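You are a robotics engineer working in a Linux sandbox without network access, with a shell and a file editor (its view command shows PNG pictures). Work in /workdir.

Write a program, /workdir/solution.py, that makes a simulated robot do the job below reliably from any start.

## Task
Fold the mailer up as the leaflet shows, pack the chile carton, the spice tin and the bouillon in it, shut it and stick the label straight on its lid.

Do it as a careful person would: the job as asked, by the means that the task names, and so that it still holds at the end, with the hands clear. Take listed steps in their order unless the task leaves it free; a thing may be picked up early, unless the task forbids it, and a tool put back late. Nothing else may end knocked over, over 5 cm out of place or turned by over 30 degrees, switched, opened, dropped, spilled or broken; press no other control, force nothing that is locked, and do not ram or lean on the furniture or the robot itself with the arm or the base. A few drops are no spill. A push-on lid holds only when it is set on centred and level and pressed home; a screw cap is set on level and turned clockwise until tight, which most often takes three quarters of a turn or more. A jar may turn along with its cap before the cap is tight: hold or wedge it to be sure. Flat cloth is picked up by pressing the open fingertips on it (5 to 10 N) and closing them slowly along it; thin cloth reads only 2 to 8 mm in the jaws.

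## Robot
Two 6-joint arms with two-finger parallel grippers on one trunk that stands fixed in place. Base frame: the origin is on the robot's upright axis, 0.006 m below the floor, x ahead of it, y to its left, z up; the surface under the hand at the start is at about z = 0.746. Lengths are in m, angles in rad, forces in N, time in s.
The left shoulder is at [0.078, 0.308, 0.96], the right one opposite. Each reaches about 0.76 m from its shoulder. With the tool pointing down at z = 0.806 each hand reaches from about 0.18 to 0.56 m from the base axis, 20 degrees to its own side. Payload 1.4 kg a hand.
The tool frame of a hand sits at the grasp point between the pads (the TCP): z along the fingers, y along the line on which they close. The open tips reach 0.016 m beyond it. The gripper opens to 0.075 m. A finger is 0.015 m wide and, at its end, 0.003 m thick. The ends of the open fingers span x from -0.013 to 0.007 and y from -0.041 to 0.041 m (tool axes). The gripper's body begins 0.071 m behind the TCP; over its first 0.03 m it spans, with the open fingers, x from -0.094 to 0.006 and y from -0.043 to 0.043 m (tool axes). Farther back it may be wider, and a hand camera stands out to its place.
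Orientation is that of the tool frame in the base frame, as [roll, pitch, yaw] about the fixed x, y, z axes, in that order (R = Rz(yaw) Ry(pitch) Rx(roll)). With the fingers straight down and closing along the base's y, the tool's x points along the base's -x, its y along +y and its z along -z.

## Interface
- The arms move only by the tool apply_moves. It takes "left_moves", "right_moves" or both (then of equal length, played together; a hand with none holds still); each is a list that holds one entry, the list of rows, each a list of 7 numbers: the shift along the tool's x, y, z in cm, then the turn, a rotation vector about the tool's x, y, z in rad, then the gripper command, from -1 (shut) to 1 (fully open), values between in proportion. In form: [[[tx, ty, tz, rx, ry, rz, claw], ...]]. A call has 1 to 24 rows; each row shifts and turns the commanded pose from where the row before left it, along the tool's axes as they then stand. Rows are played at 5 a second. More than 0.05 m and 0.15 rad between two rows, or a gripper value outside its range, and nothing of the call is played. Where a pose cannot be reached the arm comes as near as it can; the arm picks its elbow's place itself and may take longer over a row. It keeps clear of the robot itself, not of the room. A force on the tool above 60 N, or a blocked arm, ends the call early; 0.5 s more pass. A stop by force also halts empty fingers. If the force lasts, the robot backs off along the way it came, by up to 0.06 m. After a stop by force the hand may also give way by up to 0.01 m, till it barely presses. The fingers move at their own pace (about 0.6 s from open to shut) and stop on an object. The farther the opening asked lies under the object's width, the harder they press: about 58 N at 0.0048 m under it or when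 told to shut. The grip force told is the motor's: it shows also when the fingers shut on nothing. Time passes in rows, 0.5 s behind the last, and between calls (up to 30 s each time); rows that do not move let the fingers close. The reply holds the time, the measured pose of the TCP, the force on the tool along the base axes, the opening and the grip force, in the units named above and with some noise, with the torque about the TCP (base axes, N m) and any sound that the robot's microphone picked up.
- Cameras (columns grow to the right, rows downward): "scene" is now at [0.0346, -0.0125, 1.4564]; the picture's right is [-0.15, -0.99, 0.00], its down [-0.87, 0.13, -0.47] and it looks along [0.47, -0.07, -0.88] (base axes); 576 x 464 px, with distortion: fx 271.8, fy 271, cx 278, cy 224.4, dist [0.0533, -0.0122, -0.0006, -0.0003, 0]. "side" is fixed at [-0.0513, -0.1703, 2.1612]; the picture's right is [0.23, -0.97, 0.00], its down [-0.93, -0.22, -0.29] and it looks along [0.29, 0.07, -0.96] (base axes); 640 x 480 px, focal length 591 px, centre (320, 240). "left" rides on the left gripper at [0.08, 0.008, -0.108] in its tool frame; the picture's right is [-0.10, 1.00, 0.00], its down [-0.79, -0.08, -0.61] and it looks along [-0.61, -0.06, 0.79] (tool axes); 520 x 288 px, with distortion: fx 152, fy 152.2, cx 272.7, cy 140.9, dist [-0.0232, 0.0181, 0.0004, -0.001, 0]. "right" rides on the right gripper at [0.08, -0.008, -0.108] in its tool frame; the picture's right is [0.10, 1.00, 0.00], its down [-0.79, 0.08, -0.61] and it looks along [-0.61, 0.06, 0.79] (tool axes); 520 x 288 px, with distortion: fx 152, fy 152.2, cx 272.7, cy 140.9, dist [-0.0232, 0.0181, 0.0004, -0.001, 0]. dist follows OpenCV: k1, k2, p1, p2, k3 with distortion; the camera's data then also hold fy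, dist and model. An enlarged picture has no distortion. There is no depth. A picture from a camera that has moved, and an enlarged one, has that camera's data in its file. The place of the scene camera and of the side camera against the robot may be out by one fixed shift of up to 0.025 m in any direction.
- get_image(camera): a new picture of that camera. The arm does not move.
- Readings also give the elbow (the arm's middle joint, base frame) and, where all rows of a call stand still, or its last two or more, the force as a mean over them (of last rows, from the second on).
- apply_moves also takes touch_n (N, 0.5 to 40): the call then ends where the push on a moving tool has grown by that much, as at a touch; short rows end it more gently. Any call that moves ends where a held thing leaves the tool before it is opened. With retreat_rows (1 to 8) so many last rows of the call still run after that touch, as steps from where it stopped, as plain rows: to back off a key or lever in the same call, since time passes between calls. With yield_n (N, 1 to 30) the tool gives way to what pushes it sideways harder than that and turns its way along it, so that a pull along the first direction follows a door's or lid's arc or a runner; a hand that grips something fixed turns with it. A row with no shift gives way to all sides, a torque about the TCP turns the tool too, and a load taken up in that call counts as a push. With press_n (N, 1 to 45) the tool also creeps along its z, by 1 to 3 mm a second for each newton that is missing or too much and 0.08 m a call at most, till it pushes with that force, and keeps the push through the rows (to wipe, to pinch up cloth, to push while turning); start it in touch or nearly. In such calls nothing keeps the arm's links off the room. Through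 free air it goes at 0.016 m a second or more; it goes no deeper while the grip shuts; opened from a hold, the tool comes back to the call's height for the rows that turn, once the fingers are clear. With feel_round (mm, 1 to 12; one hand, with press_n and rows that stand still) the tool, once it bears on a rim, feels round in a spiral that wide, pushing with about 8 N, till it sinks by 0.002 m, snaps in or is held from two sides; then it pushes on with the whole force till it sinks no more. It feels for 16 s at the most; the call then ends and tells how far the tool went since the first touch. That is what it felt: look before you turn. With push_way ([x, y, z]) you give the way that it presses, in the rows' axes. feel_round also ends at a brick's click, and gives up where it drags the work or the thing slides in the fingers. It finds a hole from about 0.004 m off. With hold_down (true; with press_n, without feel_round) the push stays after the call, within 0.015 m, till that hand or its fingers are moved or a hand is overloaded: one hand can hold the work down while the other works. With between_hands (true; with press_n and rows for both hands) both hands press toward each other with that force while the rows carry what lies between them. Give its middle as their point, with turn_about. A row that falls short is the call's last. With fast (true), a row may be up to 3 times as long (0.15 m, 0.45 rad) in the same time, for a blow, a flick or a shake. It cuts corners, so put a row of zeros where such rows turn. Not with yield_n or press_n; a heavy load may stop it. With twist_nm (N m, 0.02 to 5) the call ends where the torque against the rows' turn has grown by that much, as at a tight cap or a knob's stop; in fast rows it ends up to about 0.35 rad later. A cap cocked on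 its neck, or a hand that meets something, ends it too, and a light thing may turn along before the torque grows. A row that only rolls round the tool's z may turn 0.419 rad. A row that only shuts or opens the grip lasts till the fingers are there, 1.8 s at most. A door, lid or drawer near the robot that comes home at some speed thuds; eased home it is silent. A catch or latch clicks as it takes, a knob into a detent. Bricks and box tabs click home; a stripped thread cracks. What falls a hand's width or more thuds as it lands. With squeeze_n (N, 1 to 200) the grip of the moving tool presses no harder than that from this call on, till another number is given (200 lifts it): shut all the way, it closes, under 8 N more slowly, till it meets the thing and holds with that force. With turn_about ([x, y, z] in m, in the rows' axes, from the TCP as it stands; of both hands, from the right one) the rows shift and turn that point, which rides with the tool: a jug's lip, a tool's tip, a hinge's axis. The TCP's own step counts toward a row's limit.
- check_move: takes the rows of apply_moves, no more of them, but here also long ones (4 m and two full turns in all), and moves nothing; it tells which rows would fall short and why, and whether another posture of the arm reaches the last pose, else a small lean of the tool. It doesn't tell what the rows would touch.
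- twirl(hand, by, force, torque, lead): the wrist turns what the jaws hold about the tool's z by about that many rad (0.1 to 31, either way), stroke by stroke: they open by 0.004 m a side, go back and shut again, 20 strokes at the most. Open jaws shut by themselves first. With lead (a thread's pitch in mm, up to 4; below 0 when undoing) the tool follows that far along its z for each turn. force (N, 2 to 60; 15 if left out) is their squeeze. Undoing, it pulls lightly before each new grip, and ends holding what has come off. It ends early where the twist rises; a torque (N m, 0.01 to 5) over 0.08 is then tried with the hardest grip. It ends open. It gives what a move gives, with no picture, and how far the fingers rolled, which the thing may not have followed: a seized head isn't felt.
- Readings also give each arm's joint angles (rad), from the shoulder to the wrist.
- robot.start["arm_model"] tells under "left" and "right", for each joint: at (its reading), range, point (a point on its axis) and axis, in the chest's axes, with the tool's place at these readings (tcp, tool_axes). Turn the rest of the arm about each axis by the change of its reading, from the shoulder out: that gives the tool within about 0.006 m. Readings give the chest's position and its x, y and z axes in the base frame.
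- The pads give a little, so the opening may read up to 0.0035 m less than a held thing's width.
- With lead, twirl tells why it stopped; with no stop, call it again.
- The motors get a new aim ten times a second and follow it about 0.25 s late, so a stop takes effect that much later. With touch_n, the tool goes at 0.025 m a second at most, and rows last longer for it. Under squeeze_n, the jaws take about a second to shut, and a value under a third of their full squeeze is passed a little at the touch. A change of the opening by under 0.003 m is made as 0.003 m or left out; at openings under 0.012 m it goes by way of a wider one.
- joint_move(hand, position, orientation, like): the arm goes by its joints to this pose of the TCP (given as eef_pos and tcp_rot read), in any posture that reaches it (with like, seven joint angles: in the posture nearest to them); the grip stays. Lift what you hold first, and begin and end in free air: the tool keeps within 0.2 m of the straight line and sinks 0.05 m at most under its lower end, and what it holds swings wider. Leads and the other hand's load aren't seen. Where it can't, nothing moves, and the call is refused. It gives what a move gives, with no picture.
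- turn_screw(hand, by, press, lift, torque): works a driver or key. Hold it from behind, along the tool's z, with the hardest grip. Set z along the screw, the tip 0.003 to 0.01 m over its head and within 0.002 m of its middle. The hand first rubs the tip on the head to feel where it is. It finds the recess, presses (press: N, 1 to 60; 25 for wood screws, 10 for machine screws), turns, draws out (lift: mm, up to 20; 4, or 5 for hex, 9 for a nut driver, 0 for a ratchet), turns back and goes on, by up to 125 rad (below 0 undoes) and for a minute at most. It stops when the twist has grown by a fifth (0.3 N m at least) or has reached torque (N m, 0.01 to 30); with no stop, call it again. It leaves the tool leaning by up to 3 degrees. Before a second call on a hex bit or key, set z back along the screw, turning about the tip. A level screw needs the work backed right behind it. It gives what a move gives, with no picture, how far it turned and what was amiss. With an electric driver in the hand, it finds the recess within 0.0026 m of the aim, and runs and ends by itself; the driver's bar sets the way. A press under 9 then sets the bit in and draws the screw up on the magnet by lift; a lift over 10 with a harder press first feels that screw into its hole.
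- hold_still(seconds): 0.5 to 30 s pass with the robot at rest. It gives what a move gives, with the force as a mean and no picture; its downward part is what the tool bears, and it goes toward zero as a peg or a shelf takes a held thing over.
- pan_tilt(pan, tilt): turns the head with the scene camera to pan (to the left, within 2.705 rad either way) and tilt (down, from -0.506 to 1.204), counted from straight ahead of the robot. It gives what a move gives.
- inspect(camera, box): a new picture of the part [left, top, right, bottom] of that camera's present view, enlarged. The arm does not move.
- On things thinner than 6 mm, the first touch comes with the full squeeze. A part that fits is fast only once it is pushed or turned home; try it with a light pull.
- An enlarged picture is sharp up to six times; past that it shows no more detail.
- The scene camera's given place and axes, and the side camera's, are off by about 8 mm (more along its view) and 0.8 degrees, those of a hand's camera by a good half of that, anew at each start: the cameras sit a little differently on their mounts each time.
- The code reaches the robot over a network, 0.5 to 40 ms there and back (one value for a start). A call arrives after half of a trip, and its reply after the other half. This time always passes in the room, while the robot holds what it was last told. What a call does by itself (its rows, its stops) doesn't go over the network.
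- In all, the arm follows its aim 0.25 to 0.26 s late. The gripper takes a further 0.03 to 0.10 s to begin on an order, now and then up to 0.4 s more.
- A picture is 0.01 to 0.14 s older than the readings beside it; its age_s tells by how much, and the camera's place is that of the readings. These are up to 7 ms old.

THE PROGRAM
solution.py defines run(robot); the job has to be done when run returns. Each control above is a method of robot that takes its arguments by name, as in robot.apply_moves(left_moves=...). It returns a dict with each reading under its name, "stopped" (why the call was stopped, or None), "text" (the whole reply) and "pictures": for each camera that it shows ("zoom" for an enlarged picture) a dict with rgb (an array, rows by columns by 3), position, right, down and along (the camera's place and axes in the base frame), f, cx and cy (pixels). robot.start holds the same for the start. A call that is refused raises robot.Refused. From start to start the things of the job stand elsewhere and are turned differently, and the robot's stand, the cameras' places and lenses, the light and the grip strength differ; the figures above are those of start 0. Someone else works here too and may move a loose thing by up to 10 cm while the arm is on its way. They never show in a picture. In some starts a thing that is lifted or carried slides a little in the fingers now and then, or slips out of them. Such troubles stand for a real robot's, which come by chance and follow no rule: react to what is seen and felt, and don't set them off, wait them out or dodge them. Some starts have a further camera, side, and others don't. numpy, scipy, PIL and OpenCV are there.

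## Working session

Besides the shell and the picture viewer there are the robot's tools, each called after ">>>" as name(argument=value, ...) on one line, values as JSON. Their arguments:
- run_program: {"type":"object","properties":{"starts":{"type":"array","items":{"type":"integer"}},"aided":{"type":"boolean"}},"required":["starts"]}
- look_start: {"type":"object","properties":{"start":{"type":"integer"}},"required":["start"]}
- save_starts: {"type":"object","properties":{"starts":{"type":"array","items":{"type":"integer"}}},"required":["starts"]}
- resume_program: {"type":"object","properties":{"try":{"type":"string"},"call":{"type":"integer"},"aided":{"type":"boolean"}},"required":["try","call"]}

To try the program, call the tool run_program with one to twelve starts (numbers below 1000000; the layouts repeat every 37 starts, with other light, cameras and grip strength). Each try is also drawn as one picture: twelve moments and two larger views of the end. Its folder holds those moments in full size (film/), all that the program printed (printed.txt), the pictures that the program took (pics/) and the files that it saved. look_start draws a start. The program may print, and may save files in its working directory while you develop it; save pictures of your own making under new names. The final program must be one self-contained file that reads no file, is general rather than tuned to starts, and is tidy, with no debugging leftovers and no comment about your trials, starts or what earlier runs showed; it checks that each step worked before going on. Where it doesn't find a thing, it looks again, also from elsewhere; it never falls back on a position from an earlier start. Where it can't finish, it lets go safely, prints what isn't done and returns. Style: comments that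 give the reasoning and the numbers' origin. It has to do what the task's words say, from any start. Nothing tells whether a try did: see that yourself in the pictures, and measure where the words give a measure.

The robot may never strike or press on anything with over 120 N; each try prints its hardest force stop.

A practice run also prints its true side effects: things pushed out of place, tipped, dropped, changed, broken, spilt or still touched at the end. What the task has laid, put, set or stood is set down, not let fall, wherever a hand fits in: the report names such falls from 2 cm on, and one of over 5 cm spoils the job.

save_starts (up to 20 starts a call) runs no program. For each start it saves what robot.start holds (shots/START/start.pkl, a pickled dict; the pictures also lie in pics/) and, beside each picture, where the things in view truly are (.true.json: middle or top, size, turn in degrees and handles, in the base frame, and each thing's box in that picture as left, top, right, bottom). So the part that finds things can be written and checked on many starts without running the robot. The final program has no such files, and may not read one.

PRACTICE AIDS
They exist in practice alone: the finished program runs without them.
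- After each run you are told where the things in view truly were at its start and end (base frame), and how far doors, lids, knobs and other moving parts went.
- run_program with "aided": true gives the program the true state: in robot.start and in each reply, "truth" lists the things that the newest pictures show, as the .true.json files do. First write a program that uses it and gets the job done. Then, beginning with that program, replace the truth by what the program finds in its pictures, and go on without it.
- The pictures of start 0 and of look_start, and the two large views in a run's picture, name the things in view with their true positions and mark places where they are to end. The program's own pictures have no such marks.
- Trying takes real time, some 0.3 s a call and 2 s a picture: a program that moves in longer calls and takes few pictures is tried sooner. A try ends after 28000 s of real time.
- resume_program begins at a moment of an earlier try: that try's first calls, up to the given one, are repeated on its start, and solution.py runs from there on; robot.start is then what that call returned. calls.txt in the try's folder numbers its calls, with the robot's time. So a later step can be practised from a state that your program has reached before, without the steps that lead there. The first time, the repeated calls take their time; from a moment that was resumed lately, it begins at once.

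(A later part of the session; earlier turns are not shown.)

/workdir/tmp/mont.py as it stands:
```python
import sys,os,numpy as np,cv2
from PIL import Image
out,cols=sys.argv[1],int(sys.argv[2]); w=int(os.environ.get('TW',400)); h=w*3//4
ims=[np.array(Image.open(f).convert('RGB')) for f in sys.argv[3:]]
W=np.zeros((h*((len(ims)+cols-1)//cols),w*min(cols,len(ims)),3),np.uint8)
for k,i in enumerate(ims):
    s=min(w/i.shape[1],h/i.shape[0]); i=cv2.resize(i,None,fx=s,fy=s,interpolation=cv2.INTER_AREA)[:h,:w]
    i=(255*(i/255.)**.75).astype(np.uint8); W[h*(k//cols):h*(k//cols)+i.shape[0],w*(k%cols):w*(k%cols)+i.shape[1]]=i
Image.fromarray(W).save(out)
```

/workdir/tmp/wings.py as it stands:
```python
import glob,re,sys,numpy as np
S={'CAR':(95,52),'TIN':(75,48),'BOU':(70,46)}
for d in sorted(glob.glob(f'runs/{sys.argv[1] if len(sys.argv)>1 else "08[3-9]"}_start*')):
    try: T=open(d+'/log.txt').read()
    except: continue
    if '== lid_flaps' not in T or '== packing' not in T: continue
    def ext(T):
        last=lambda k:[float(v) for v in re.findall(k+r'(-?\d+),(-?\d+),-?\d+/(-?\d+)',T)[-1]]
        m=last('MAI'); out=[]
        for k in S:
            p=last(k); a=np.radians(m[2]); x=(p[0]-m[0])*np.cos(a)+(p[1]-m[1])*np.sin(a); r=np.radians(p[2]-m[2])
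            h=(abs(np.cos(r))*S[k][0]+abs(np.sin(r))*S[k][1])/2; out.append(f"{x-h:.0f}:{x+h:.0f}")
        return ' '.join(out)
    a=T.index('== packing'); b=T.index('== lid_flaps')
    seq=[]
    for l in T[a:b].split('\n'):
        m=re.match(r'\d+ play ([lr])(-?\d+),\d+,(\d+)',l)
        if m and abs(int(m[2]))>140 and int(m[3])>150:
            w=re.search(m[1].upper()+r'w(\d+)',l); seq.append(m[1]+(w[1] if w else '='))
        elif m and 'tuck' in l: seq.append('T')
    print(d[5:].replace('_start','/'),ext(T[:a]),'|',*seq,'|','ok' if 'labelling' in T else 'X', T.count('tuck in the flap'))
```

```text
truly, at the start (base frame, m): mailer middle [0.272, 0.034, 0.74], turned -79.0 degrees; chile carton middle [0.382, 0.287, 0.747], turned -136.0 degrees; mailer inside top [0.276, 0.035, 0.741], turned -79.0 degrees; spice tin middle [0.254, 0.35, 0.747], turned -120.0 degrees; bouillon middle [0.306, -0.375, 0.746], turned 141.0 degrees; label middle [0.497, -0.35, 0.813], turned -113.0 degrees; mailer right inner wall middle [0.31, -0.166, 0.74], turned to 0.0 degrees (shut 90.0, open 0.0); mailer right wall top middle [0.304, -0.133, 0.74], turned to 0.0 degrees (shut 90.0, open 0.0); mailer right outer wall middle [0.297, -0.098, 0.74], turned to 0.0 degrees (shut 90.0, open 0.0); mailer right back ear middle [0.392, -0.075, 0.74], turned to 0.0 degrees (shut 90.0, open 0.0); mailer left back ear middle [0.343, 0.18, 0.74], turned to 0.0 degrees (shut 90.0, open 0.0); mailer left outer wall middle [0.247, 0.167, 0.74], turned to 0.0 degrees (shut 90.0, open 0.0); mailer left wall top middle [0.241, 0.201, 0.74], turned to 0.0 degrees (shut 90.0, open 0.0); mailer back wall middle [0.369, 0.053, 0.74], turned to -0.0 degrees (shut 90.0, open 0.0); mailer left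 inner wall middle [0.234, 0.235, 0.74], turned to 0.0 degrees (shut 90.0, open 0.0); mailer right front ear middle [0.201, -0.111, 0.74], turned to -0.0 degrees (shut 90.0, open 0.0)
truly, at the end (base frame, m): mailer middle [0.398, -0.006, 0.74], turned -89.0 degrees; chile carton middle [0.408, 0.052, 0.75], turned -180.0 degrees; mailer inside top [0.402, -0.006, 0.741], turned -89.0 degrees; spice tin middle [0.424, 0.0, 0.75], turned -179.0 degrees; bouillon middle [0.409, -0.062, 0.749], turned 178.0 degrees; label middle [0.401, -0.024, 0.802], turned -89.0 degrees; label feeder middle [0.528, -0.363, 0.776], turned -113.0 degrees; mailer left wall top middle [0.397, 0.094, 0.803], turned to 80.0 degrees (shut 90.0, open 0.0); mailer right wall top middle [0.399, -0.106, 0.803], turned to 79.8 degrees (shut 90.0, open 0.0); mailer left front ear middle [0.36, 0.094, 0.77], turned to 89.6 degrees (shut 90.0, open 0.0); mailer right front ear middle [0.362, -0.106, 0.77], turned to 89.6 degrees (shut 90.0, open 0.0); mailer left outer wall middle [0.397, 0.098, 0.771], turned to 89.6 degrees (shut 90.0, open 0.0); mailer left inner wall middle [0.397, 0.091, 0.773], turned to 99.2 degrees (shut 90.0, open 0.0); mailer left lid wing middle [0.397, 0.086, 0.777], turned to 90.0 degrees (shut 90.0, open 0.0); mailer right outer wall middle [0.399, -0.109, 0.771], turned to 89.7 degrees (shut 90.0, open 0.0); mailer right inner wall middle [0.399, -0.102, 0.773], turned to 99.5 degrees (shut 90.0, open 0.0)
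truly, parts that move: mailer right inner wall turns from 90 (shut) to 0 (open) degrees: 0 at the start, 0 to 110.3 on the way, 99.5 at the end; mailer right wall top turns from 90 (shut) to 0 (open) degrees: 0 at the start, 0 to 97.9 on the way, 79.8 at the end; mailer right outer wall turns from 90 (shut) to 0 (open) degrees: 0 at the start, -0.3 to 90.4 on the way, 89.7 at the end; mailer right back ear turns from 90 (shut) to 0 (open) degrees: 0 at the start, -23.6 to 143.8 on the way, 89.6 at the end; mailer left back ear turns from 90 (shut) to 0 (open) degrees: 0 at the start, -23.6 to 154 on the way, 89.6 at the end; mailer left outer wall turns from 90 (shut) to 0 (open) degrees: 0 at the start, 0 to 90.4 on the way, 89.6 at the end; mailer left wall top turns from 90 (shut) to 0 (open) degrees: 0 at the start, 0 to 98.1 on the way, 80 at the end; mailer back wall turns from 90 (shut) to 0 (open) degrees: -0 at the start, -0 to 146.1 on the way, 91.1 at the end

start 65: the program ran to its end; ended at 506 s after 841 calls; force stops 0; side effects: none; picture: runs/095_start65/film.png
truly, at the start (base frame, m): mailer middle [0.306, -0.034, 0.732], turned -51.0 degrees; chile carton middle [0.315, 0.368, 0.739], turned 85.0 degrees; mailer inside top [0.309, -0.031, 0.733], turned -51.0 degrees; spice tin middle [0.229, 0.258, 0.739], turned 162.0 degrees; bouillon middle [0.24, -0.261, 0.738], turned -97.0 degrees; label middle [0.425, -0.355, 0.806], turned -48.0 degrees; mailer right front ear middle [0.312, -0.196, 0.732], turned to -0.0 degrees (shut 90.0, open 0.0); mailer right outer wall middle [0.391, -0.139, 0.732], turned to 0.0 degrees (shut 90.0, open 0.0); mailer right wall top middle [0.413, -0.166, 0.732], turned to 0.0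 degrees (shut 90.0, open 0.0); mailer right inner wall middle [0.434, -0.193, 0.732], turned to 0.0 degrees (shut 90.0, open 0.0); label feeder middle [0.449, -0.333, 0.768], turned -48.0 degrees; mailer left outer wall middle [0.222, 0.071, 0.732], turned to 0.0 degrees (shut 90.0, open 0.0); mailer left wall top middle [0.2, 0.098, 0.732], turned to 0.0 degrees (shut 90.0, open 0.0); mailer left back ear middle [0.3, 0.128, 0.732], turned to 0.0 degrees (shut 90.0, open 0.0); mailer front wall middle [0.23, -0.095, 0.732], turned to 0.0 degrees (shut 90.0, open 0.0); mailer left inner wall middle [0.178, 0.125, 0.732], turned to 0.0 degrees (shut 90.0, open 0.0)
truly, at the end (base frame, m): mailer middle [0.306, -0.034, 0.732], turned -51.0 degrees; chile carton middle [0.35, 0.542, 0.739], turned 9.0 degrees; mailer inside top [0.309, -0.031, 0.733], turned -51.0 degrees; spice tin middle [0.145, 0.205, 0.739], turned 132.0 degrees; bouillon middle [0.24, -0.261, 0.738], turned -97.0 degrees; label middle [0.425, -0.355, 0.806], turned -48.0 degrees; label feeder middle [0.449, -0.333, 0.768], turned -48.0 degrees; mailer right front ear middle [0.312, -0.196, 0.732], turned to -0.0 degrees (shut 90.0, open 0.0); mailer left lid wing middle [0.386, 0.179, 0.732], turned to 0.0 degrees (shut 90.0, open 0.0); mailer right inner wall middle [0.434, -0.193, 0.732], turned to 0.0 degrees (shut 90.0, open 0.0); mailer right wall top middle [0.413, -0.166, 0.732], turned to 0.0 degrees (shut 90.0, open 0.0); mailer left back ear middle [0.3, 0.128, 0.732], turned to 0.0 degrees (shut 90.0, open 0.0); mailer right outer wall middle [0.391, -0.139, 0.732], turned to 0.0 degrees (shut 90.0, open 0.0); mailer left inner wall middle [0.178, 0.125, 0.732], turned to 0.0 degrees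 (shut 90.0, open 0.0); mailer front wall middle [0.23, -0.095, 0.732], turned to 0.0 degrees (shut 90.0, open 0.0); mailer left wall top middle [0.2, 0.098, 0.732], turned to 0.0 degrees (shut 90.0, open 0.0)
truly, parts that move: mailer right front ear turns from 90 (shut) to 0 (open) degrees: -0 at the start, -0 to -0 on the way, -0 at the end; mailer right outer wall turns from 90 (shut) to 0 (open) degrees: 0 at the start, 0 to 0 on the way, 0 at the end; mailer right wall top turns from 90 (shut) to 0 (open) degrees: 0 at the start, 0 to 0 on the way, 0 at the end; mailer right inner wall turns from 90 (shut) to 0 (open) degrees: 0 at the start, 0 to 0 on the way, 0 at the end; mailer left outer wall turns from 90 (shut) to 0 (open) degrees: 0 at the start, 0 to 0 on the way, 0 at the end; mailer left wall top turns from 90 (shut) to 0 (open) degrees: 0 at the start, 0 to 0 on the way, 0 at the end; mailer left back ear turns from 90 (shut) to 0 (open) degrees: 0 at the start, 0 to 0 on the way, 0 at the end; mailer front wall turns from 90 (shut) to 0 (open) degrees: 0 at the start, 0 to 0 on the way, 0 at the end

start 66: the program ran to its end; ended at 1573 s after 823 calls; force stops 0; side effects: none; picture: runs/095_start66/film.png
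truly, at the start (base frame, m): mailer middle [0.341, 0.145, 0.749], turned -108.0 degrees; chile carton middle [0.553, 0.368, 0.757], turned 168.0 degrees; mailer inside top [0.344, 0.144, 0.751], turned -108.0 degrees; spice tin middle [0.209, 0.476, 0.756], turned 72.0 degrees; bouillon middle [0.277, -0.385, 0.756], turned 140.0 degrees; label middle [0.497, -0.288, 0.823], turned -67.0 degrees; mailer left front ear middle [0.287, 0.298, 0.749], turned to -0.0 degrees (shut 90.0, open 0.0); mailer left outer wall middle [0.381, 0.274, 0.749], turned to 0.0 degrees (shut 90.0, open 0.0); mailer front wall middle [0.247, 0.175, 0.749], turned to 0.0 degrees (shut 90.0, open 0.0); mailer left wall top middle [0.392, 0.307, 0.749], turned to 0.0 degrees (shut 90.0, open 0.0); mailer left inner wall middle [0.402, 0.34, 0.749], turned to 0.0 degrees (shut 90.0, open 0.0); mailer left back ear middle [0.472, 0.24, 0.749], turned to 0.0 degrees (shut 90.0, open 0.0); mailer back wall middle [0.434, 0.116, 0.749], turned to -0.0 degrees (shut 90.0, open 0.0); mailer right front ear middle [0.209, 0.051, 0.749], turned to -0.0 degrees (shut 90.0, open 0.0); label feeder middle [0.528, -0.275, 0.785], turned -67.0 degrees; mailer right outer wall middle [0.3, 0.017, 0.749], turned to 0.0 degrees (shut 90.0, open 0.0)
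truly, at the end (base frame, m): mailer middle [0.399, 0.007, 0.749], turned -89.0 degrees; chile carton middle [0.401, 0.056, 0.76], turned -178.0 degrees; mailer inside top [0.403, 0.007, 0.751], turned -89.0 degrees; spice tin middle [0.404, 0.002, 0.759], turned 0.0 degrees; bouillon middle [0.413, -0.052, 0.759], turned 178.0 degrees; label middle [0.402, -0.014, 0.812], turned -90.0 degrees; label feeder middle [0.527, -0.275, 0.785], turned -67.0 degrees; mailer left wall top middle [0.398, 0.107, 0.813], turned to 80.2 degrees (shut 90.0, open 0.0); mailer right wall top middle [0.399, -0.093, 0.813], turned to 79.8 degrees (shut 90.0, open 0.0); mailer left front ear middle [0.361, 0.107, 0.78], turned to 89.6 degrees (shut 90.0, open 0.0); mailer right front ear middle [0.363, -0.093, 0.78], turned to 89.6 degrees (shut 90.0, open 0.0); mailer right outer wall middle [0.399, -0.096, 0.781], turned to 89.7 degrees (shut 90.0, open 0.0); mailer left outer wall middle [0.398, 0.111, 0.781], turned to 89.6 degrees (shut 90.0, open 0.0); mailer left inner wall middle [0.398, 0.104, 0.782], turned to 99.0 degrees (shut 90.0, open 0.0); mailer right inner wall middle [0.399, -0.089, 0.782], turned to 99.5 degrees (shut 90.0, open 0.0); mailer left lid wing middle [0.397, 0.099, 0.786], turned to 89.6 degrees (shut 90.0, open 0.0)
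truly, parts that move: mailer left front ear turns from 90 (shut) to 0 (open) degrees: -0 at the start, -23.5 to 163.1 on the way, 89.6 at the end; mailer left outer wall turns from 90 (shut) to 0 (open) degrees: 0 at the start, -0.1 to 90.4 on the way, 89.6 at the end; mailer front wall turns from 90 (shut) to 0 (open) degrees: 0 at the start, 0 to 144.8 on the way, 89.3 at the end; mailer left wall top turns from 90 (shut) to 0 (open) degrees: 0 at the start, 0 to 98.4 on the way, 80.2 at the end; mailer left inner wall turns from 90 (shut) to 0 (open) degrees: 0 at the start, 0 to 105.4 on the way, 99 at the end; mailer left back ear turns from 90 (shut) to 0 (open) degrees: 0 at the start, -20.6 to 153.6 on the way, 89.6 at the end; mailer back wall turns from 90 (shut) to 0 (open) degrees: -0 at the start, -0 to 111.2 on the way, 91.1 at the end; mailer right front ear turns from 90 (shut) to 0 (open) degrees: -0 at the start, -23.5 to 163.9 on the way, 89.6 at the end

start 67: the program ran to its end; ended at 1418 s after 739 calls; force stops 0; side effects: none; picture: runs/095_start67/film.png
truly, at the start (base frame, m): mailer middle [0.343, -0.086, 0.751], turned -83.0 degrees; chile carton middle [0.468, 0.16, 0.759], turned 95.0 degrees; mailer inside top [0.347, -0.086, 0.753], turned -83.0 degrees; spice tin middle [0.482, 0.327, 0.758], turned 149.0 degrees; bouillon middle [0.253, -0.402, 0.758], turned -151.0 degrees; label middle [0.43, -0.412, 0.825], turned -102.0 degrees; mailer right front ear middle [0.264, -0.227, 0.751], turned to -0.0 degrees (shut 90.0, open 0.0); mailer front wall middle [0.246, -0.099, 0.751], turned to 0.0 degrees (shut 90.0, open 0.0); mailer right outer wall middle [0.361, -0.22, 0.751], turned to 0.0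 degrees (shut 90.0, open 0.0); mailer right wall top middle [0.365, -0.254, 0.751], turned to 0.0 degrees (shut 90.0, open 0.0); mailer right inner wall middle [0.37, -0.288, 0.751], turned to 0.0 degrees (shut 90.0, open 0.0); mailer right back ear middle [0.456, -0.202, 0.751], turned to 0.0 degrees (shut 90.0, open 0.0); mailer back wall middle [0.441, -0.073, 0.751], turned to -0.0 degrees (shut 90.0, open 0.0); mailer left front ear middle [0.231, 0.03, 0.751], turned to -0.0 degrees (shut 90.0, open 0.0); mailer left outer wall middle [0.326, 0.048, 0.751], turned to 0.0 degrees (shut 90.0, open 0.0); mailer left wall top middle [0.321, 0.082, 0.751], turned to 0.0 degrees (shut 90.0, open 0.0)
truly, at the end (base frame, m): mailer middle [0.384, 0.026, 0.751], turned -92.0 degrees; chile carton middle [0.391, 0.075, 0.762], turned 179.0 degrees; mailer inside top [0.388, 0.026, 0.753], turned -92.0 degrees; spice tin middle [0.392, 0.021, 0.761], turned 179.0 degrees; bouillon middle [0.399, -0.037, 0.761], turned 177.0 degrees; label middle [0.385, 0.006, 0.814], turned -93.0 degrees; label feeder middle [0.462, -0.419, 0.787], turned -102.0 degrees; mailer left wall top middle [0.388, 0.126, 0.815], turned to 81.4 degrees (shut 90.0, open 0.0); mailer left front ear middle [0.351, 0.127, 0.782], turned to 89.6 degrees (shut 90.0, open 0.0); mailer left outer wall middle [0.388, 0.129, 0.783], turned to 89.6 degrees (shut 90.0, open 0.0); mailer left inner wall middle [0.388, 0.122, 0.784], turned to 97.8 degrees (shut 90.0, open 0.0); mailer left lid wing middle [0.388, 0.117, 0.788], turned to 92.6 degrees (shut 90.0, open 0.0); mailer left back ear middle [0.424, 0.124, 0.781], turned to 89.6 degrees (shut 90.0, open 0.0); mailer right wall top middle [0.38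, -0.074, 0.815], turned to 79.6 degrees (shut 90.0, open 0.0); mailer right front ear middle [0.343, -0.073, 0.782], turned to 89.6 degrees (shut 90.0, open 0.0); mailer right outer wall middle [0.38, -0.078, 0.783], turned to 89.7 degrees (shut 90.0, open 0.0)
truly, parts that move: mailer right front ear turns from 90 (shut) to 0 (open) degrees: -0 at the start, -24.2 to 162.9 on the way, 89.6 at the end; mailer front wall turns from 90 (shut) to 0 (open) degrees: 0 at the start, 0 to 145.1 on the way, 89.4 at the end; mailer right outer wall turns from 90 (shut) to 0 (open) degrees: 0 at the start, -0.1 to 90.5 on the way, 89.7 at the end; mailer right wall top turns from 90 (shut) to 0 (open) degrees: 0 at the start, 0 to 97.9 on the way, 79.6 at the end; mailer right inner wall turns from 90 (shut) to 0 (open) degrees: 0 at the start, 0 to 109 on the way, 99.6 at the end; mailer right back ear turns from 90 (shut) to 0 (open) degrees: 0 at the start, -24.6 to 154.7 on the way, 89.6 at the end; mailer back wall turns from 90 (shut) to 0 (open) degrees: -0 at the start, -0 to 111.1 on the way, 91 at the end; mailer left front ear turns from 90 (shut) to 0 (open) degrees: -0 at the start, -24.2 to 165.3 on the way, 89.6 at the end

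start 69: the program ran to its end; ended at 1580 s after 831 calls; force stops 0; side effects: none; picture: runs/095_start69/film.png
truly, at the start (base frame, m): mailer middle [0.235, -0.034, 0.747], turned -110.0 degrees; chile carton middle [0.634, 0.126, 0.755], turned -86.0 degrees; mailer inside top [0.239, -0.035, 0.749], turned -110.0 degrees; spice tin middle [0.347, 0.286, 0.754], turned 87.0 degrees; bouillon middle [0.218, -0.401, 0.754], turned -75.0 degrees; label middle [0.335, -0.434, 0.821], turned -117.0 degrees; mailer left outer wall middle [0.28, 0.094, 0.747], turned to 0.0 degrees (shut 90.0, open 0.0); mailer left wall top middle [0.292, 0.126, 0.747], turned to 0.0 degrees (shut 90.0, open 0.0); mailer left back ear middle [0.37, 0.056, 0.747], turned to 0.0 degrees (shut 90.0, open 0.0); mailer left front ear middle [0.188, 0.121, 0.747], turned to -0.0 degrees (shut 90.0, open 0.0); mailer left inner wall middle [0.304, 0.159, 0.747], turned to 0.0 degrees (shut 90.0, open 0.0); mailer back wall middle [0.327, -0.067, 0.747], turned to -0.0 degrees (shut 90.0, open 0.0); mailer right lid wing middle [0.38, -0.209, 0.747], turned to 0.0 degrees (shut 90.0, open 0.0); mailer front wall middle [0.143, -0.001, 0.747], turned to 0.0 degrees (shut 90.0, open 0.0); mailer right back ear middle [0.282, -0.188, 0.747], turned to 0.0 degrees (shut 90.0, open 0.0); label feeder middle [0.364, -0.449, 0.783], turned -117.0 degrees
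truly, at the end (base frame, m): mailer middle [0.386, 0.009, 0.747], turned -86.0 degrees; chile carton middle [0.392, 0.063, 0.758], turned -178.0 degrees; mailer inside top [0.39, 0.009, 0.749], turned -86.0 degrees; spice tin middle [0.389, 0.012, 0.757], turned -177.0 degrees; bouillon middle [0.406, -0.052, 0.757], turned 8.0 degrees; label middle [0.398, -0.014, 0.81], turned -86.0 degrees; label feeder middle [0.364, -0.449, 0.783], turned -117.0 degrees; mailer left wall top middle [0.379, 0.109, 0.811], turned to 81.7 degrees (shut 90.0, open 0.0); mailer right wall top middle [0.393, -0.091, 0.811], turned to 81.8 degrees (shut 90.0, open 0.0); mailer left front ear middle [0.343, 0.106, 0.778], turned to 89.6 degrees (shut 90.0, open 0.0); mailer left outer wall middle [0.379, 0.112, 0.779], turned to 89.6 degrees (shut 90.0, open 0.0); mailer left inner wall middle [0.38, 0.105, 0.78], turned to 97.6 degrees (shut 90.0, open 0.0); mailer left lid wing middle [0.38, 0.1, 0.785], turned to 91.2 degrees (shut 90.0, open 0.0); mailer right outer wall middle [0.393, -0.094, 0.779], turned to 89.6 degrees (shut 90.0, open 0.0); mailer right inner wall middle [0.393, -0.087, 0.78], turned to 97.5 degrees (shut 90.0, open 0.0); mailer left back ear middle [0.415, 0.111, 0.777], turned to 89.6 degrees (shut 90.0, open 0.0)
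truly, parts that move: mailer left outer wall turns from 90 (shut) to 0 (open) degrees: 0 at the start, -0.5 to 90.4 on the way, 89.6 at the end; mailer left wall top turns from 90 (shut) to 0 (open) degrees: 0 at the start, 0 to 99.1 on the way, 81.7 at the end; mailer left back ear turns from 90 (shut) to 0 (open) degrees: 0 at the start, -14.4 to 154.7 on the way, 89.6 at the end; mailer left front ear turns from 90 (shut) to 0 (open) degrees: -0 at the start, -27.9 to 166.1 on the way, 89.6 at the end; mailer left inner wall turns from 90 (shut) to 0 (open) degrees: 0 at the start, 0 to 108.8 on the way, 97.6 at the end; mailer back wall turns from 90 (shut) to 0 (open) degrees: -0 at the start, -0 to 142.8 on the way, 91 at the end; mailer right lid wing turns from 90 (shut) to 0 (open) degrees: 0 at the start, 0 to 147.9 on the way, 89.1 at the end; mailer front wall turns from 90 (shut) to 0 (open) degrees: 0 at the start, 0 to 146.8 on the way, 89.4 at the end

start 71: the program ran to its end; ended at 38 s after 59 calls; force stops 0; side effects: none; picture: runs/095_start71/film.png
truly, at the start (base frame, m): mailer middle [0.271, 0.0, 0.736], turned -124.0 degrees; chile carton middle [0.261, 0.404, 0.744], turned 169.0 degrees; mailer inside top [0.274, -0.002, 0.738], turned -124.0 degrees; spice tin middle [0.36, 0.296, 0.743], turned 112.0 degrees; bouillon middle [0.281, -0.265, 0.743], turned -102.0 degrees; label middle [0.424, -0.329, 0.81], turned -126.0 degrees; mailer left inner wall middle [0.384, 0.17, 0.736], turned to 0.0 degrees (shut 90.0, open 0.0); mailer left wall top middle [0.365, 0.141, 0.736], turned to 0.0 degrees (shut 90.0, open 0.0); mailer left outer wall middle [0.346, 0.112, 0.736], turned to 0.0 degrees (shut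 90.0, open 0.0); mailer left front ear middle [0.263, 0.162, 0.736], turned to -0.0 degrees (shut 90.0, open 0.0); mailer left back ear middle [0.424, 0.054, 0.736], turned to 0.0 degrees (shut 90.0, open 0.0); mailer right back ear middle [0.279, -0.162, 0.736], turned to 0.0 degrees (shut 90.0, open 0.0); mailer right lid wing middle [0.37, -0.205, 0.736], turned to 0.0 degrees (shut 90.0, open 0.0); mailer back wall middle [0.353, -0.055, 0.736], turned to -0.0 degrees (shut 90.0, open 0.0); mailer right outer wall middle [0.196, -0.112, 0.736], turned to 0.0 degrees (shut 90.0, open 0.0); mailer front wall middle [0.19, 0.054, 0.736], turned to 0.0 degrees (shut 90.0, open 0.0)
truly, at the end (base frame, m): mailer middle [0.271, 0.0, 0.736], turned -124.0 degrees; chile carton middle [0.261, 0.404, 0.744], turned 169.0 degrees; mailer inside top [0.274, -0.002, 0.738], turned -124.0 degrees; spice tin middle [0.36, 0.296, 0.743], turned 112.0 degrees; bouillon middle [0.281, -0.265, 0.743], turned -102.0 degrees; label middle [0.424, -0.329, 0.81], turned -126.0 degrees; label feeder middle [0.451, -0.349, 0.772], turned -126.0 degrees; mailer right lid wing middle [0.37, -0.205, 0.736], turned to 0.0 degrees (shut 90.0, open 0.0); mailer right back ear middle [0.279, -0.162, 0.736], turned to 0.0 degrees (shut 90.0, open 0.0); mailer left front ear middle [0.263, 0.162, 0.736], turned to -0.0 degrees (shut 90.0, open 0.0); mailer left inner wall middle [0.384, 0.17, 0.736], turned to 0.0 degrees (shut 90.0, open 0.0); mailer right inner wall middle [0.158, -0.17, 0.736], turned to 0.0 degrees (shut 90.0, open 0.0); mailer left wall top middle [0.365, 0.141, 0.736], turned to 0.0 degrees (shut 90.0, open 0.0); mailer right wall top middle [0.177, -0.141, 0.736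], turned to 0.0 degrees (shut 90.0, open 0.0); instruction leaflet middle [0.66, -0.367, 0.868], turned -100.0 degrees; mailer left outer wall middle [0.346, 0.112, 0.736], turned to 0.0 degrees (shut 90.0, open 0.0)
truly, parts that move: mailer left inner wall turns from 90 (shut) to 0 (open) degrees: 0 at the start, 0 to 0 on the way, 0 at the end; mailer left wall top turns from 90 (shut) to 0 (open) degrees: 0 at the start, 0 to 0 on the way, 0 at the end; mailer left outer wall turns from 90 (shut) to 0 (open) degrees: 0 at the start, 0 to 0 on the way, 0 at the end; mailer left front ear turns from 90 (shut) to 0 (open) degrees: -0 at the start, -0 to -0 on the way, -0 at the end; mailer left back ear turns from 90 (shut) to 0 (open) degrees: 0 at the start, 0 to 0 on the way, 0 at the end; mailer right back ear turns from 90 (shut) to 0 (open) degrees: 0 at the start, 0 to 0 on the way, 0 at the end; mailer right lid wing turns from 90 (shut) to 0 (open) degrees: 0 at the start, 0 to 0 on the way, 0 at the end; mailer back wall turns from 90 (shut) to 0 (open) degrees: -0 at the start, -0 to -0 on the way, -0 at the end
```

```bash
cd /workdir; for s in 71 65 57 70; do echo "--- $s"; grep "^>>\|^FAIL" runs/095_start$s/log.txt | cut -c1-130 | uniq -c | head -9; done; echo; cut -c1-110 runs/095_start71/log.txt | head -24; python3 tmp/wings.py 095
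```

```text
--- 71
      1 FAIL Trouble('the label feeder is not to be seen') phases:3001 getting_ready:1548 survey:1484 find:1406
--- 65
      1 >> While trying to move the spice tin out of the way: the spice tin has moved.
      8 >> While trying to bring the mailer within reach: the spice tin is not to be seen.
      1 FAIL Trouble('could not bring the mailer within reach') phases:3001 front_wall:2444 making_room:2016 insist:1469
--- 57
      1 >> While trying to move the bouillon out of the way: the bouillon has moved.
      1 >> While trying to pack the bouillon: stopped in row 6 (right hand): the held thing left the tool; the commanded pose is now the m
      1 FAIL Trouble('could not pack the bouillon') phases:3001 packing:1882 insist:1469
--- 70
      7 >> While trying to fold the front wall: out of reach.
      1 FAIL Trouble('could not fold the front wall') phases:3001 front_wall:2447 fold_in_turn:2098 insist:1469

1 survey travel | MAI271,0,736/-124/0 CAR261,404,744/169/0 TIN360,296,743/112/0 BOU281,-265,743/-102/0 LAB424,
leaflet 0.68 670,-383,852
leaflet 0.23 482,-408,852
9 recheck label feeder left False 0.74
14 recheck label feeder left False 0.83
18 recheck label feeder right False 0.98
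22 recheck label feeder left False 0.84
29 recheck label feeder left False 0.80
35 recheck label feeder left False 0.85
40 recheck label feeder left False 0.81
44 recheck label feeder right False 0.97
48 recheck label feeder left False 0.81
55 recheck label feeder left False 0.83
FAIL Trouble('the label feeder is not to be seen') phases:3001 getting_ready:1548 survey:1484 find:1406
095/55 -81:-29 -22:27 37:86 | l37 l90 T r37 r94 | ok 0
095/59 -79:-27 -25:24 38:85 | l37 l91 T r37 r91 | ok 0
095/60 -78:-26 -22:30 37:83 | l37 l92 T r37 r93 | ok 0
095/61 -82:-28 -23:27 36:83 | r37 r92 T l37 l90 | ok 0
095/64 -82:-30 -30:18 31:81 | l37 l90 T r37 r93 | ok 0
095/66 -76:-22 -19:30 35:84 | l37 l90 T r37 r91 | ok 0
095/67 -75:-23 -20:30 36:84 | l38 l93 T r38 r92 | ok 0
095/69 -81:-27 -28:22 35:86 | l37 l91 T r37 r87 | ok 0
```

```bash
cd /workdir && n=$(grep -n "^== sides" runs/095_start57/log.txt | cut -d: -f1); sed -n "$n,\$p" runs/095_start57/log.txt | grep -v " insist \| look " | cut -c1-125 | awk '{k=$2 $3 $4; if(k!=p) print; p=k}' | head -75
```

```text
== sides call 407 t777 cpu109
408 recheck bouillon None None 0.73
409 recheck bouillon right True 0.99 err 5,0,0/-1
410 recheck chile carton None True 0.97 err -1,0,0/-0
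411 recheck label feeder None True 1.00 err 1,2,0/-1
412 recheck spice tin None True 0.92 err -1,-1,0/1
413 recheck chile carton None True 0.97 err -1,0,0/-0
416 picked_up l-415,195,25 e1,-3,0 f0,0,1 |
420 picked_up l-415,195,5 e-1,3,6 f0,0,1 |
424 picked_up l-415,195,5 e0,3,6 f0,0,1 w50.6/5 | CAR584,411,748/165/0
425 picked_up l-415,195,30 e1,-2,-3 f0,0,-2 w50.6/5 | CAR580,410,764/165/1
plan l pack_lowering lean=16 | lid:15 tuck:15 Lw:2 (1s)
travel strain put_in l 0,41,41 lid:14 tuck:15
427 put_in travel | CAR381,48,826/180/17
plan l pack_lowering lean=16 | lid:29 tuck:26 Lw:5 (1s)
431 put_in l-51,13,47 e-3,-6,-6 f0,-1,0 w50.6/5 | CAR388,53,777/179/17
435 put_in l-51,13,19 e-7,-6,2 f0,0,3 w50.6/6 | MAI386,-3,740/-91/0 CAR388,56,758/179/17
436 put_in l-51,13,18 e-7,-6,2 f0,0,4 w50.6/6 | CAR389,56,757/179/16
437 put_in l-46,13,18 e-8,-3,2 f-3,-2,2 w50.6/6 | MAI388,-5,740/-91/0 CAR391,53,757/179/16
438 put_in l-44,13,18 e-8,-3,2 f-3,-2,2 w50.6/6 | MAI388,-6,740/-91/0 CAR392,50,757/179/16
439 put_in l-44,13,14 e-7,-2,6 f-2,-1,4 w50.6/5 |
440 put_in l-44,13,14 e-6,-1,2 f-1,0,2 | MAI389,-6,740/-91/0 CAR392,51,751/179/0
442 put_in l-26,13,105 e-3,0,0 f-1,1,-1 |
448 recheck chile carton None True 0.97 err 3,0,6/1
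449 recheck spice tin None True 0.92 err -1,-1,0/1
452 picked_up l-450,-66,25 e2,-3,-3 f0,1,1 |
455 picked_up l-450,-66,5 e2,0,-2 f0,0,1 |
458 picked_up l-450,-66,30 e1,1,0 f0,0,-2 w47.9/12 | TIN331,444,774/136/0
plan l pack_lowering lean=0 | lid:13 tuck:11 (1s)
460 put_in travel | TIN382,-11,823/178/2
plan l pack_lowering lean=0 | lid:20 tuck:19 (1s)
464 put_in l14,7,40 e-3,-7,-6 f0,0,0 w47.9/13 | TIN388,-16,776/179/2
468 put_in l14,7,12 e0,1,3 f1,0,0 w47.9/12 | TIN395,-21,757/178/1
469 put_in l5,7,11 e1,0,-2 f3,1,-2 w47.9/13 | TIN394,-12,751/178/1
470 put_in l5,7,7 e1,1,3 f1,0,0 w47.9/12 | TIN396,-12,752/178/1
471 put_in l5,7,7 e3,3,3 f1,0,1 | TIN396,-12,750/178/0
473 put_in l2,7,98 e8,6,8 f0,0,-1 |
479 recheck spice tin None True 0.91 err -4,0,-1/0
480 recheck bouillon None None 0.73
481 recheck bouillon right True 0.99 err 5,0,0/-0
easiest r pack_pick 42,6,0 lid:12 Ro:8 Rt:5 Rw:25 B:4 tuck:3 Rbe:4
easiest r pack_pick 42,8,0 lid:7 Rw:25 Ro:4
483 shove r113,197,47 e-2,4,-2 f1,0,-1 | BOU517,-136,747/0/0
488 recheck bouillon None None 0.00
489 recheck bouillon right True 0.65 err 26,2,0/13
easiest r pack_pick 28,-2,0 lid:3 Rw:19
easiest r pack_pick 21,5,0 Rw:18
easiest r shove 0,42,17,24 label feeder:5
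491 shove r125,151,47 e-3,3,-3 f0,0,-1 | BOU472,-145,747/0/0
496 recheck bouillon None None 0.85
497 recheck bouillon right False 0.61
498 recheck bouillon left False 0.00
500 recheck bouillon None True 0.93 err 1,-2,0/0
easiest r pack_pick 26,-6,0 B:17 lid:58 tuck:2 Rbe:10 Ro:7 Ri:13 Rw:68 Rfe:5 Rt:13
easiest r pack_pick -4,-8,0 lid:5 Rw:19
easiest r shove 0,12,-6,6 lid:10 Rw:24 label feeder:3
plan r shove.<locals>.push gap=0.01 out=12 back=-6 spin=6 | lid:10 Rw:24 label feeder:3 (1s)
travel strain shove r 0,34,34 lid:10 Rw:24
501 shove travel | MAI388,-3,740/-91/0 CAR392,54,751/179/0 TIN395,-9,750/178/0
502 shove r155,86,47 e-5,-1,-6 f-1,1,-1 | MAI387,-4,740/-93/0 CAR389,53,751/-180/0 TIN393,-24,750/175/0 BOU475,-154,747/0/0
507 recheck bouillon None True 0.93 err 1,-2,0/0
easiest r pack_pick 26,-6,0 lid:37 Rw:59 B:10 Rbe:10 Ro:13 Rt:1
easiest r pack_pick 0,-4,0 Rw:18
easiest r shove 0,9,0,0 lid:3 Rw:20
plan r shove.<locals>.push gap=0.015 out=9 back=0 spin=0 | lid:3 Rw:20 (1s)
508 shove travel | MAI386,0,740/-93/0 CAR388,56,751/-180/0 TIN392,-21,750/175/0
509 shove r163,98,47 e-6,-3,-5 f0,1,-2 | MAI385,2,740/-96/0 CAR383,49,751/-178/0 TIN388,-47,750/173/0 BOU478,-165,747/-1/0 li
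514 recheck bouillon None True 0.94 err 1,-2,0/1
easiest r pack_pick 26,6,0 lid:7 Rw:46 Ro:3 Rt:2
easiest r pack_pick -2,7,0 Rw:15
easiest r shove 0,27,5,21 label feeder:5 Rw:3
plan r shove.<locals>.push gap=0.03 out=27 back=5 spin=21 | label feeder:5 Rw:3 (2s)
516 shove r158,105,47 e-1,2,-6 f0,0,-1 | BOU413,-167,747/-2/0
521 recheck bouillon None False 0.58
522 recheck bouillon right True 0.71 err 25,1,0/2
```

```bash
cd /workdir && n=$(grep -n "^== getting_ready" runs/095_start70/log.txt | cut -d: -f1); sed -n "$n,\$p" runs/095_start70/log.txt | grep -v "recheck\| insist \|picked_up\|set_aside\| go " | sed -n '8,48p' | cut -c1-150; grep -n "def seek_feeder" -B12 -A14 src/40_eyes.py;  python3 tmp/mont.py tmp/m.png 2 $(ls runs/095_start71/pics/*scene.png | sed -n 3p) $(ls runs/095_start65/pics/*scene.png | tail -1)
```

```text
137 slide_blank l-305,-3,43 e1,3,0 f2,0,-2 r150,0,43 e1,-2,0 f-1,0,-1 | MAI248,183,747/-84/0 Lo-0.0 Ro0.0 Rt0.0 Ri-0.0
146 slide_blank l-220,12,10 e1,-5,1 f0,0,1 r204,12,11 e-1,-1,-2 f0,0,1 |
150 slide_blank l-220,12,1 e1,0,4 f0,1,7 r203,12,2 e0,-1,1 f0,0,8 |
151 slide_blank l-215,12,10 e2,-1,1 f-4,0,-2 r199,12,11 e-2,-2,1 f4,0,-2 w72.8/2 | MAI247,181,747/-84/0 Lo2.2 Ro2.4 Rt1.0
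152 slide_blank l-262,106,10 e1,-1,3 f-2,-3,1 w39.8/2 r148,157,11 e-4,1,9 f6,-4,0 w72.8/2 | MAI364,241,747/-76/0 Lt1.3 Li1.0 Ro3.9 Rt2.7 Ri2.4
153 slide_blank l-274,104,43 e0,3,0 f1,-1,-1 r160,159,44 e-2,1,-1 f0,1,-1 | MAI362,240,747/-77/0 Lo0.4 Ro0.0 Rt0.9 Ri1.0
plan r pressing.<locals>.hold x=0 y=27 out=42 back=14 spin=19 | arm:27 F:6 Rfe:7 (3s)
164 hold r0,27,3 e0,-4,3 f3,-4,3 | MAI363,243,747/-77/0
!! 165 hold stopped in row 10 (right hand): the arm was blocked; the commanded pose is now the measured one
167 hold r0,20,6 e0,0,0 f0,-1,1 | MAI360,241,747/-77/0
168 hold r0,20,6 e3,-9,-12 f-2,4,21 | MAI359,241,747/-77/0
plan l front_wall_lift x=40 ramp=16 lean=25 | plate:8 arm:17 (3s)
181 push_along l-40,-111,5 e-2,2,1 f1,-3,-1 w37.2/2 |
182 push_along l-40,-109,16 e-2,1,0 f-1,-5,-5 w37.2/3 | F10
183 push_along l-40,-102,30 e-2,-2,0 f1,-6,-5 w37.2/3 | F23
184 push_along l-40,-91,41 e-4,-3,1 f2,-5,-2 w37.5/3 | MAI361,240,747/-78/0 F37
185 push_along l-40,-79,48 e-5,-4,1 f0,-6,-1 w37.5/2 | MAI364,239,747/-79/0 F48
186 push_along l-40,-79,48 e-5,-3,1 f-2,-6,0 w37.2/3 |
191 play l-40,-83,82 e-1,0,4 f0,0,-1 | MAI368,238,747/-81/0 F43 Rfe-1.4
207 slide_blank l-220,-13,10 e-1,-2,1 f0,-1,1 r223,-12,11 e2,0,-1 f0,0,1 |
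211 slide_blank l-220,-13,1 e-2,1,4 f1,0,6 r222,-12,2 e1,1,2 f0,0,6 |
212 slide_blank l-215,-13,10 e0,-1,-1 f-4,-1,-1 w40.3/2 r218,-12,11 e-4,-2,-3 f4,0,-2 w34.2/2 | MAI364,239,747/-81/0 Lo1.6 Ro1.3
213 slide_blank l-210,-63,10 e1,-3,1 f-5,2,-1 w40.0/2 r222,-35,11 e-4,2,3 f5,-4,1 w34.2/2 | MAI330,230,747/-77/0 Ro3.6
214 slide_blank l-222,-63,43 e-1,2,1 f0,0,-1 r234,-35,44 e-3,0,-2 f0,0,-2 | MAI331,231,747/-77/0 Lo0.4 Ro0.7
plan l front_wall_lift x=24 ramp=12 lean=25 | plate:34 (2s)
plan r pressing.<locals>.hold x=0 y=25 out=42 back=2 spin=12 | arm:16 Rfe:4 F:2 (3s)
223 hold r0,25,3 e-2,-5,2 f4,-4,3 | MAI330,231,747/-77/0
224 hold r0,25,3 e0,-16,-16 f-3,3,27 | MAI331,232,747/-77/0
plan l front_wall_lift x=40 ramp=12 lean=25 | plate:38 arm:7 (2s)
travel strain attempt l 0,39,39 plate:39
!! 227 attempt left hand out of reach, approached as far as the arm can: row 14 (row 14: the arm would meet the robot's body; short by 0.01 m and 0.07
229 attempt r2,25,3 e0,-16,-16 f-2,1,27 |
229 attempt l-43,-112,62 e1,1,0 f0,-1,0 |
>> While trying to fold the front wall: out of reach.
plan l front_wall_lift x=24 ramp=12 lean=25 | plate:40 (2s)
plan r pressing.<locals>.hold x=0 y=26 out=42 back=2 spin=12 | arm:22 Rfe:5 F:3 (4s)
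244 hold r0,26,3 e-1,-5,2 f2,-3,3 | MAI330,233,747/-77/0
245 hold r0,26,3 e1,-17,-16 f-3,6,27 |
247 look 0.98 -1.6,0.3/-0.0
plan l front_wall_lift x=40 ramp=12 lean=25 | plate:46 arm:12 (2s)
travel strain attempt l 0,46,46 plate:46
37-
38-def seek_leaflet(view, table):
39-    columns = np.arange(-160, 161, 80)
40-    drawings = carry(LEAFLET_FACE, grid_mm([*(columns - 14), *(columns + 14)], (55, 75, 182, 202)))
41-    paper = carry(LEAFLET_FACE, grid_mm(range(-200, 201, 40), (14, 148, 255)))
42-    red, green, _ = cv2.split(soft(view.rgb))
43-    greener = cv2.morphologyEx((green - red) / (green + red + 0.1), cv2.MORPH_TOPHAT, np.ones((31, 31)))
44-    marks = [(drawings, allowing(view, greener > 0.04)), (paper, allowing(view, paleness(view) * (greener < 0.04)))]
45-    score, foot = best_place(view, marks, table, (0.7, -0.3, -90 * DEG), (0.3, 0.5, 45 * DEG), (0.015, 0.015, 5 * DEG))
46-    return score, Block(foot @ LEAFLET_FACE @ frame(pos=(0, 0.15, -0.04)), (0.43, 0.31, 0.1))
47-
48-
49:def seek_feeder(view, table):
50-    """A pale patch with dark on three sides, and the pale table beyond that."""
51-    pale, dark = allowing(view, paleness(view)), allowing(view, (1 - paleness(view)) * (1 - view.coloured("mailer")))
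52-    marks = [(grid_mm((-26, 0, 26), (-8, 16, 40)), pale), (grid_mm((-40, 0, 40), (62, 78)), dark),
53-             *((grid_mm((x,), (-5, 25, 55)), dark) for x in (-47, 47)), (grid_mm((-125, 125), (-40, 10, 60), (-40,)), pale)]
54-    score, pose = best_place(view, [(carry(LABEL_ON_FEEDER, points), picture) for points, picture in marks],
55-                             table + FEEDER_SIZE[2] / 2, *FACING_THE_ROBOT, (0.012, 0.012, 15 * DEG))
56-    return score, Feeder(pose, FEEDER_SIZE)
57-
58-
59-def seek_pack(view, table, name, standing):
60-    def seek(size):
61-        half, colour = size / 2, filled(view.coloured(name), 5)
62-        top = grid_mm((-750, -250, 250, 750), (-600, 0, 600), (1000,)) * half
63-        beside = np.vstack([grid_mm((-1, 1), (0,)), grid_mm((-0.6, 0.6), (-1, 1))]) / MM * (half + 0.02)
```

View /workdir/tmp/m.png

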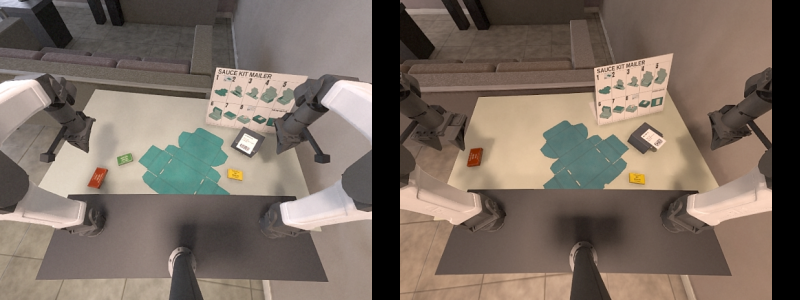

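```bash
cd /workdir && sed -n 6,37p src/40_eyes.py; sed -n '/^class View/,/def project/p' src/20_see.py; grep -n "^def soft" -A3 src/*.py
```

```text
LABEL_ON_FEEDER = frame(pos=(0, -0.033, 0.0375))
LABEL_CORNERS = grid_mm((-35, 35), (-50, 50))
# The leaflet is an A3 board that leans back by 30 degrees, with two rows of five teal drawings.
LEAFLET_FACE = frame(turn(EX, 60 * DEG))
# The middle and half the extent (x, y, turn) of all the places where a thing may be.
ANYWHERE = (0.48, 0, 0), (0.36, 0.7, np.pi)
FACING_THE_ROBOT = (0.48, 0, -90 * DEG), (0.36, 0.7, 75 * DEG)

BALL = np.array([unit(way) for way in grid_mm(*[(-1, 0, 1)] * 3) if way.any()])


class Feeder(Block):
    def label(self):
        return Block(self.pose @ LABEL_ON_FEEDER, (0.07, 0.1, 0))

    def distance(self, points):
        return np.minimum(super().distance(points), self.label().distance(points) - 5 * MM)


def around(points, radius):
    return (points[:, None] + radius * BALL).reshape(-1, 3)


def allowing(view, mask):
    """A mask as a mark's picture: what is hidden may or may not fit."""
    return soft(view.open * mask + (1 - view.open) * 0.45)


def paleness(view):
    return np.clip((view.rgb.min(-1) - 0.3) / 0.2, 0, 1)


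class View:
    """A picture with its camera. `pose` may be replaced by a better one than the camera told."""

    def __init__(self, picture, white=None):
        # The brightest tenth of a picture is the pale table top: scaling that to 1 takes out exposure and colour cast.
        colours = picture["rgb"][::3, ::3].reshape(-1, 3).astype(float)
        self.white = np.median(colours[colours.sum(1) >= np.percentile(colours.sum(1), 90)], axis=0) if white is None else white
        self.rgb = (picture["rgb"] / (self.white + 1)).astype(np.float32)
        axes = np.column_stack([picture[key] for key in ("right", "down", "along")])
        self.told = frame(Rotation.from_matrix(axes).as_matrix(), picture["position"])
        self.pose = self.told
        self.focal = np.array([picture["f"], picture.get("fy", picture["f"])])
        self.centre = np.array([picture["cx"], picture["cy"]]) - 0.5     # pixel centres lie at halves
        self.dist = np.array(picture.get("dist", np.zeros(5)), float)
        self.size = np.array(self.rgb.shape[1::-1])
        self.open = np.ones(self.rgb.shape[:2], np.float32)      # 0 where something is in the way

    def project(self, points, pose=None):
src/20_see.py:72:def soft(image, by=1):
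src/20_see.py-73-    return cv2.GaussianBlur(image.astype(np.float32), None, by)
src/20_see.py-74-
src/20_see.py-75-
```

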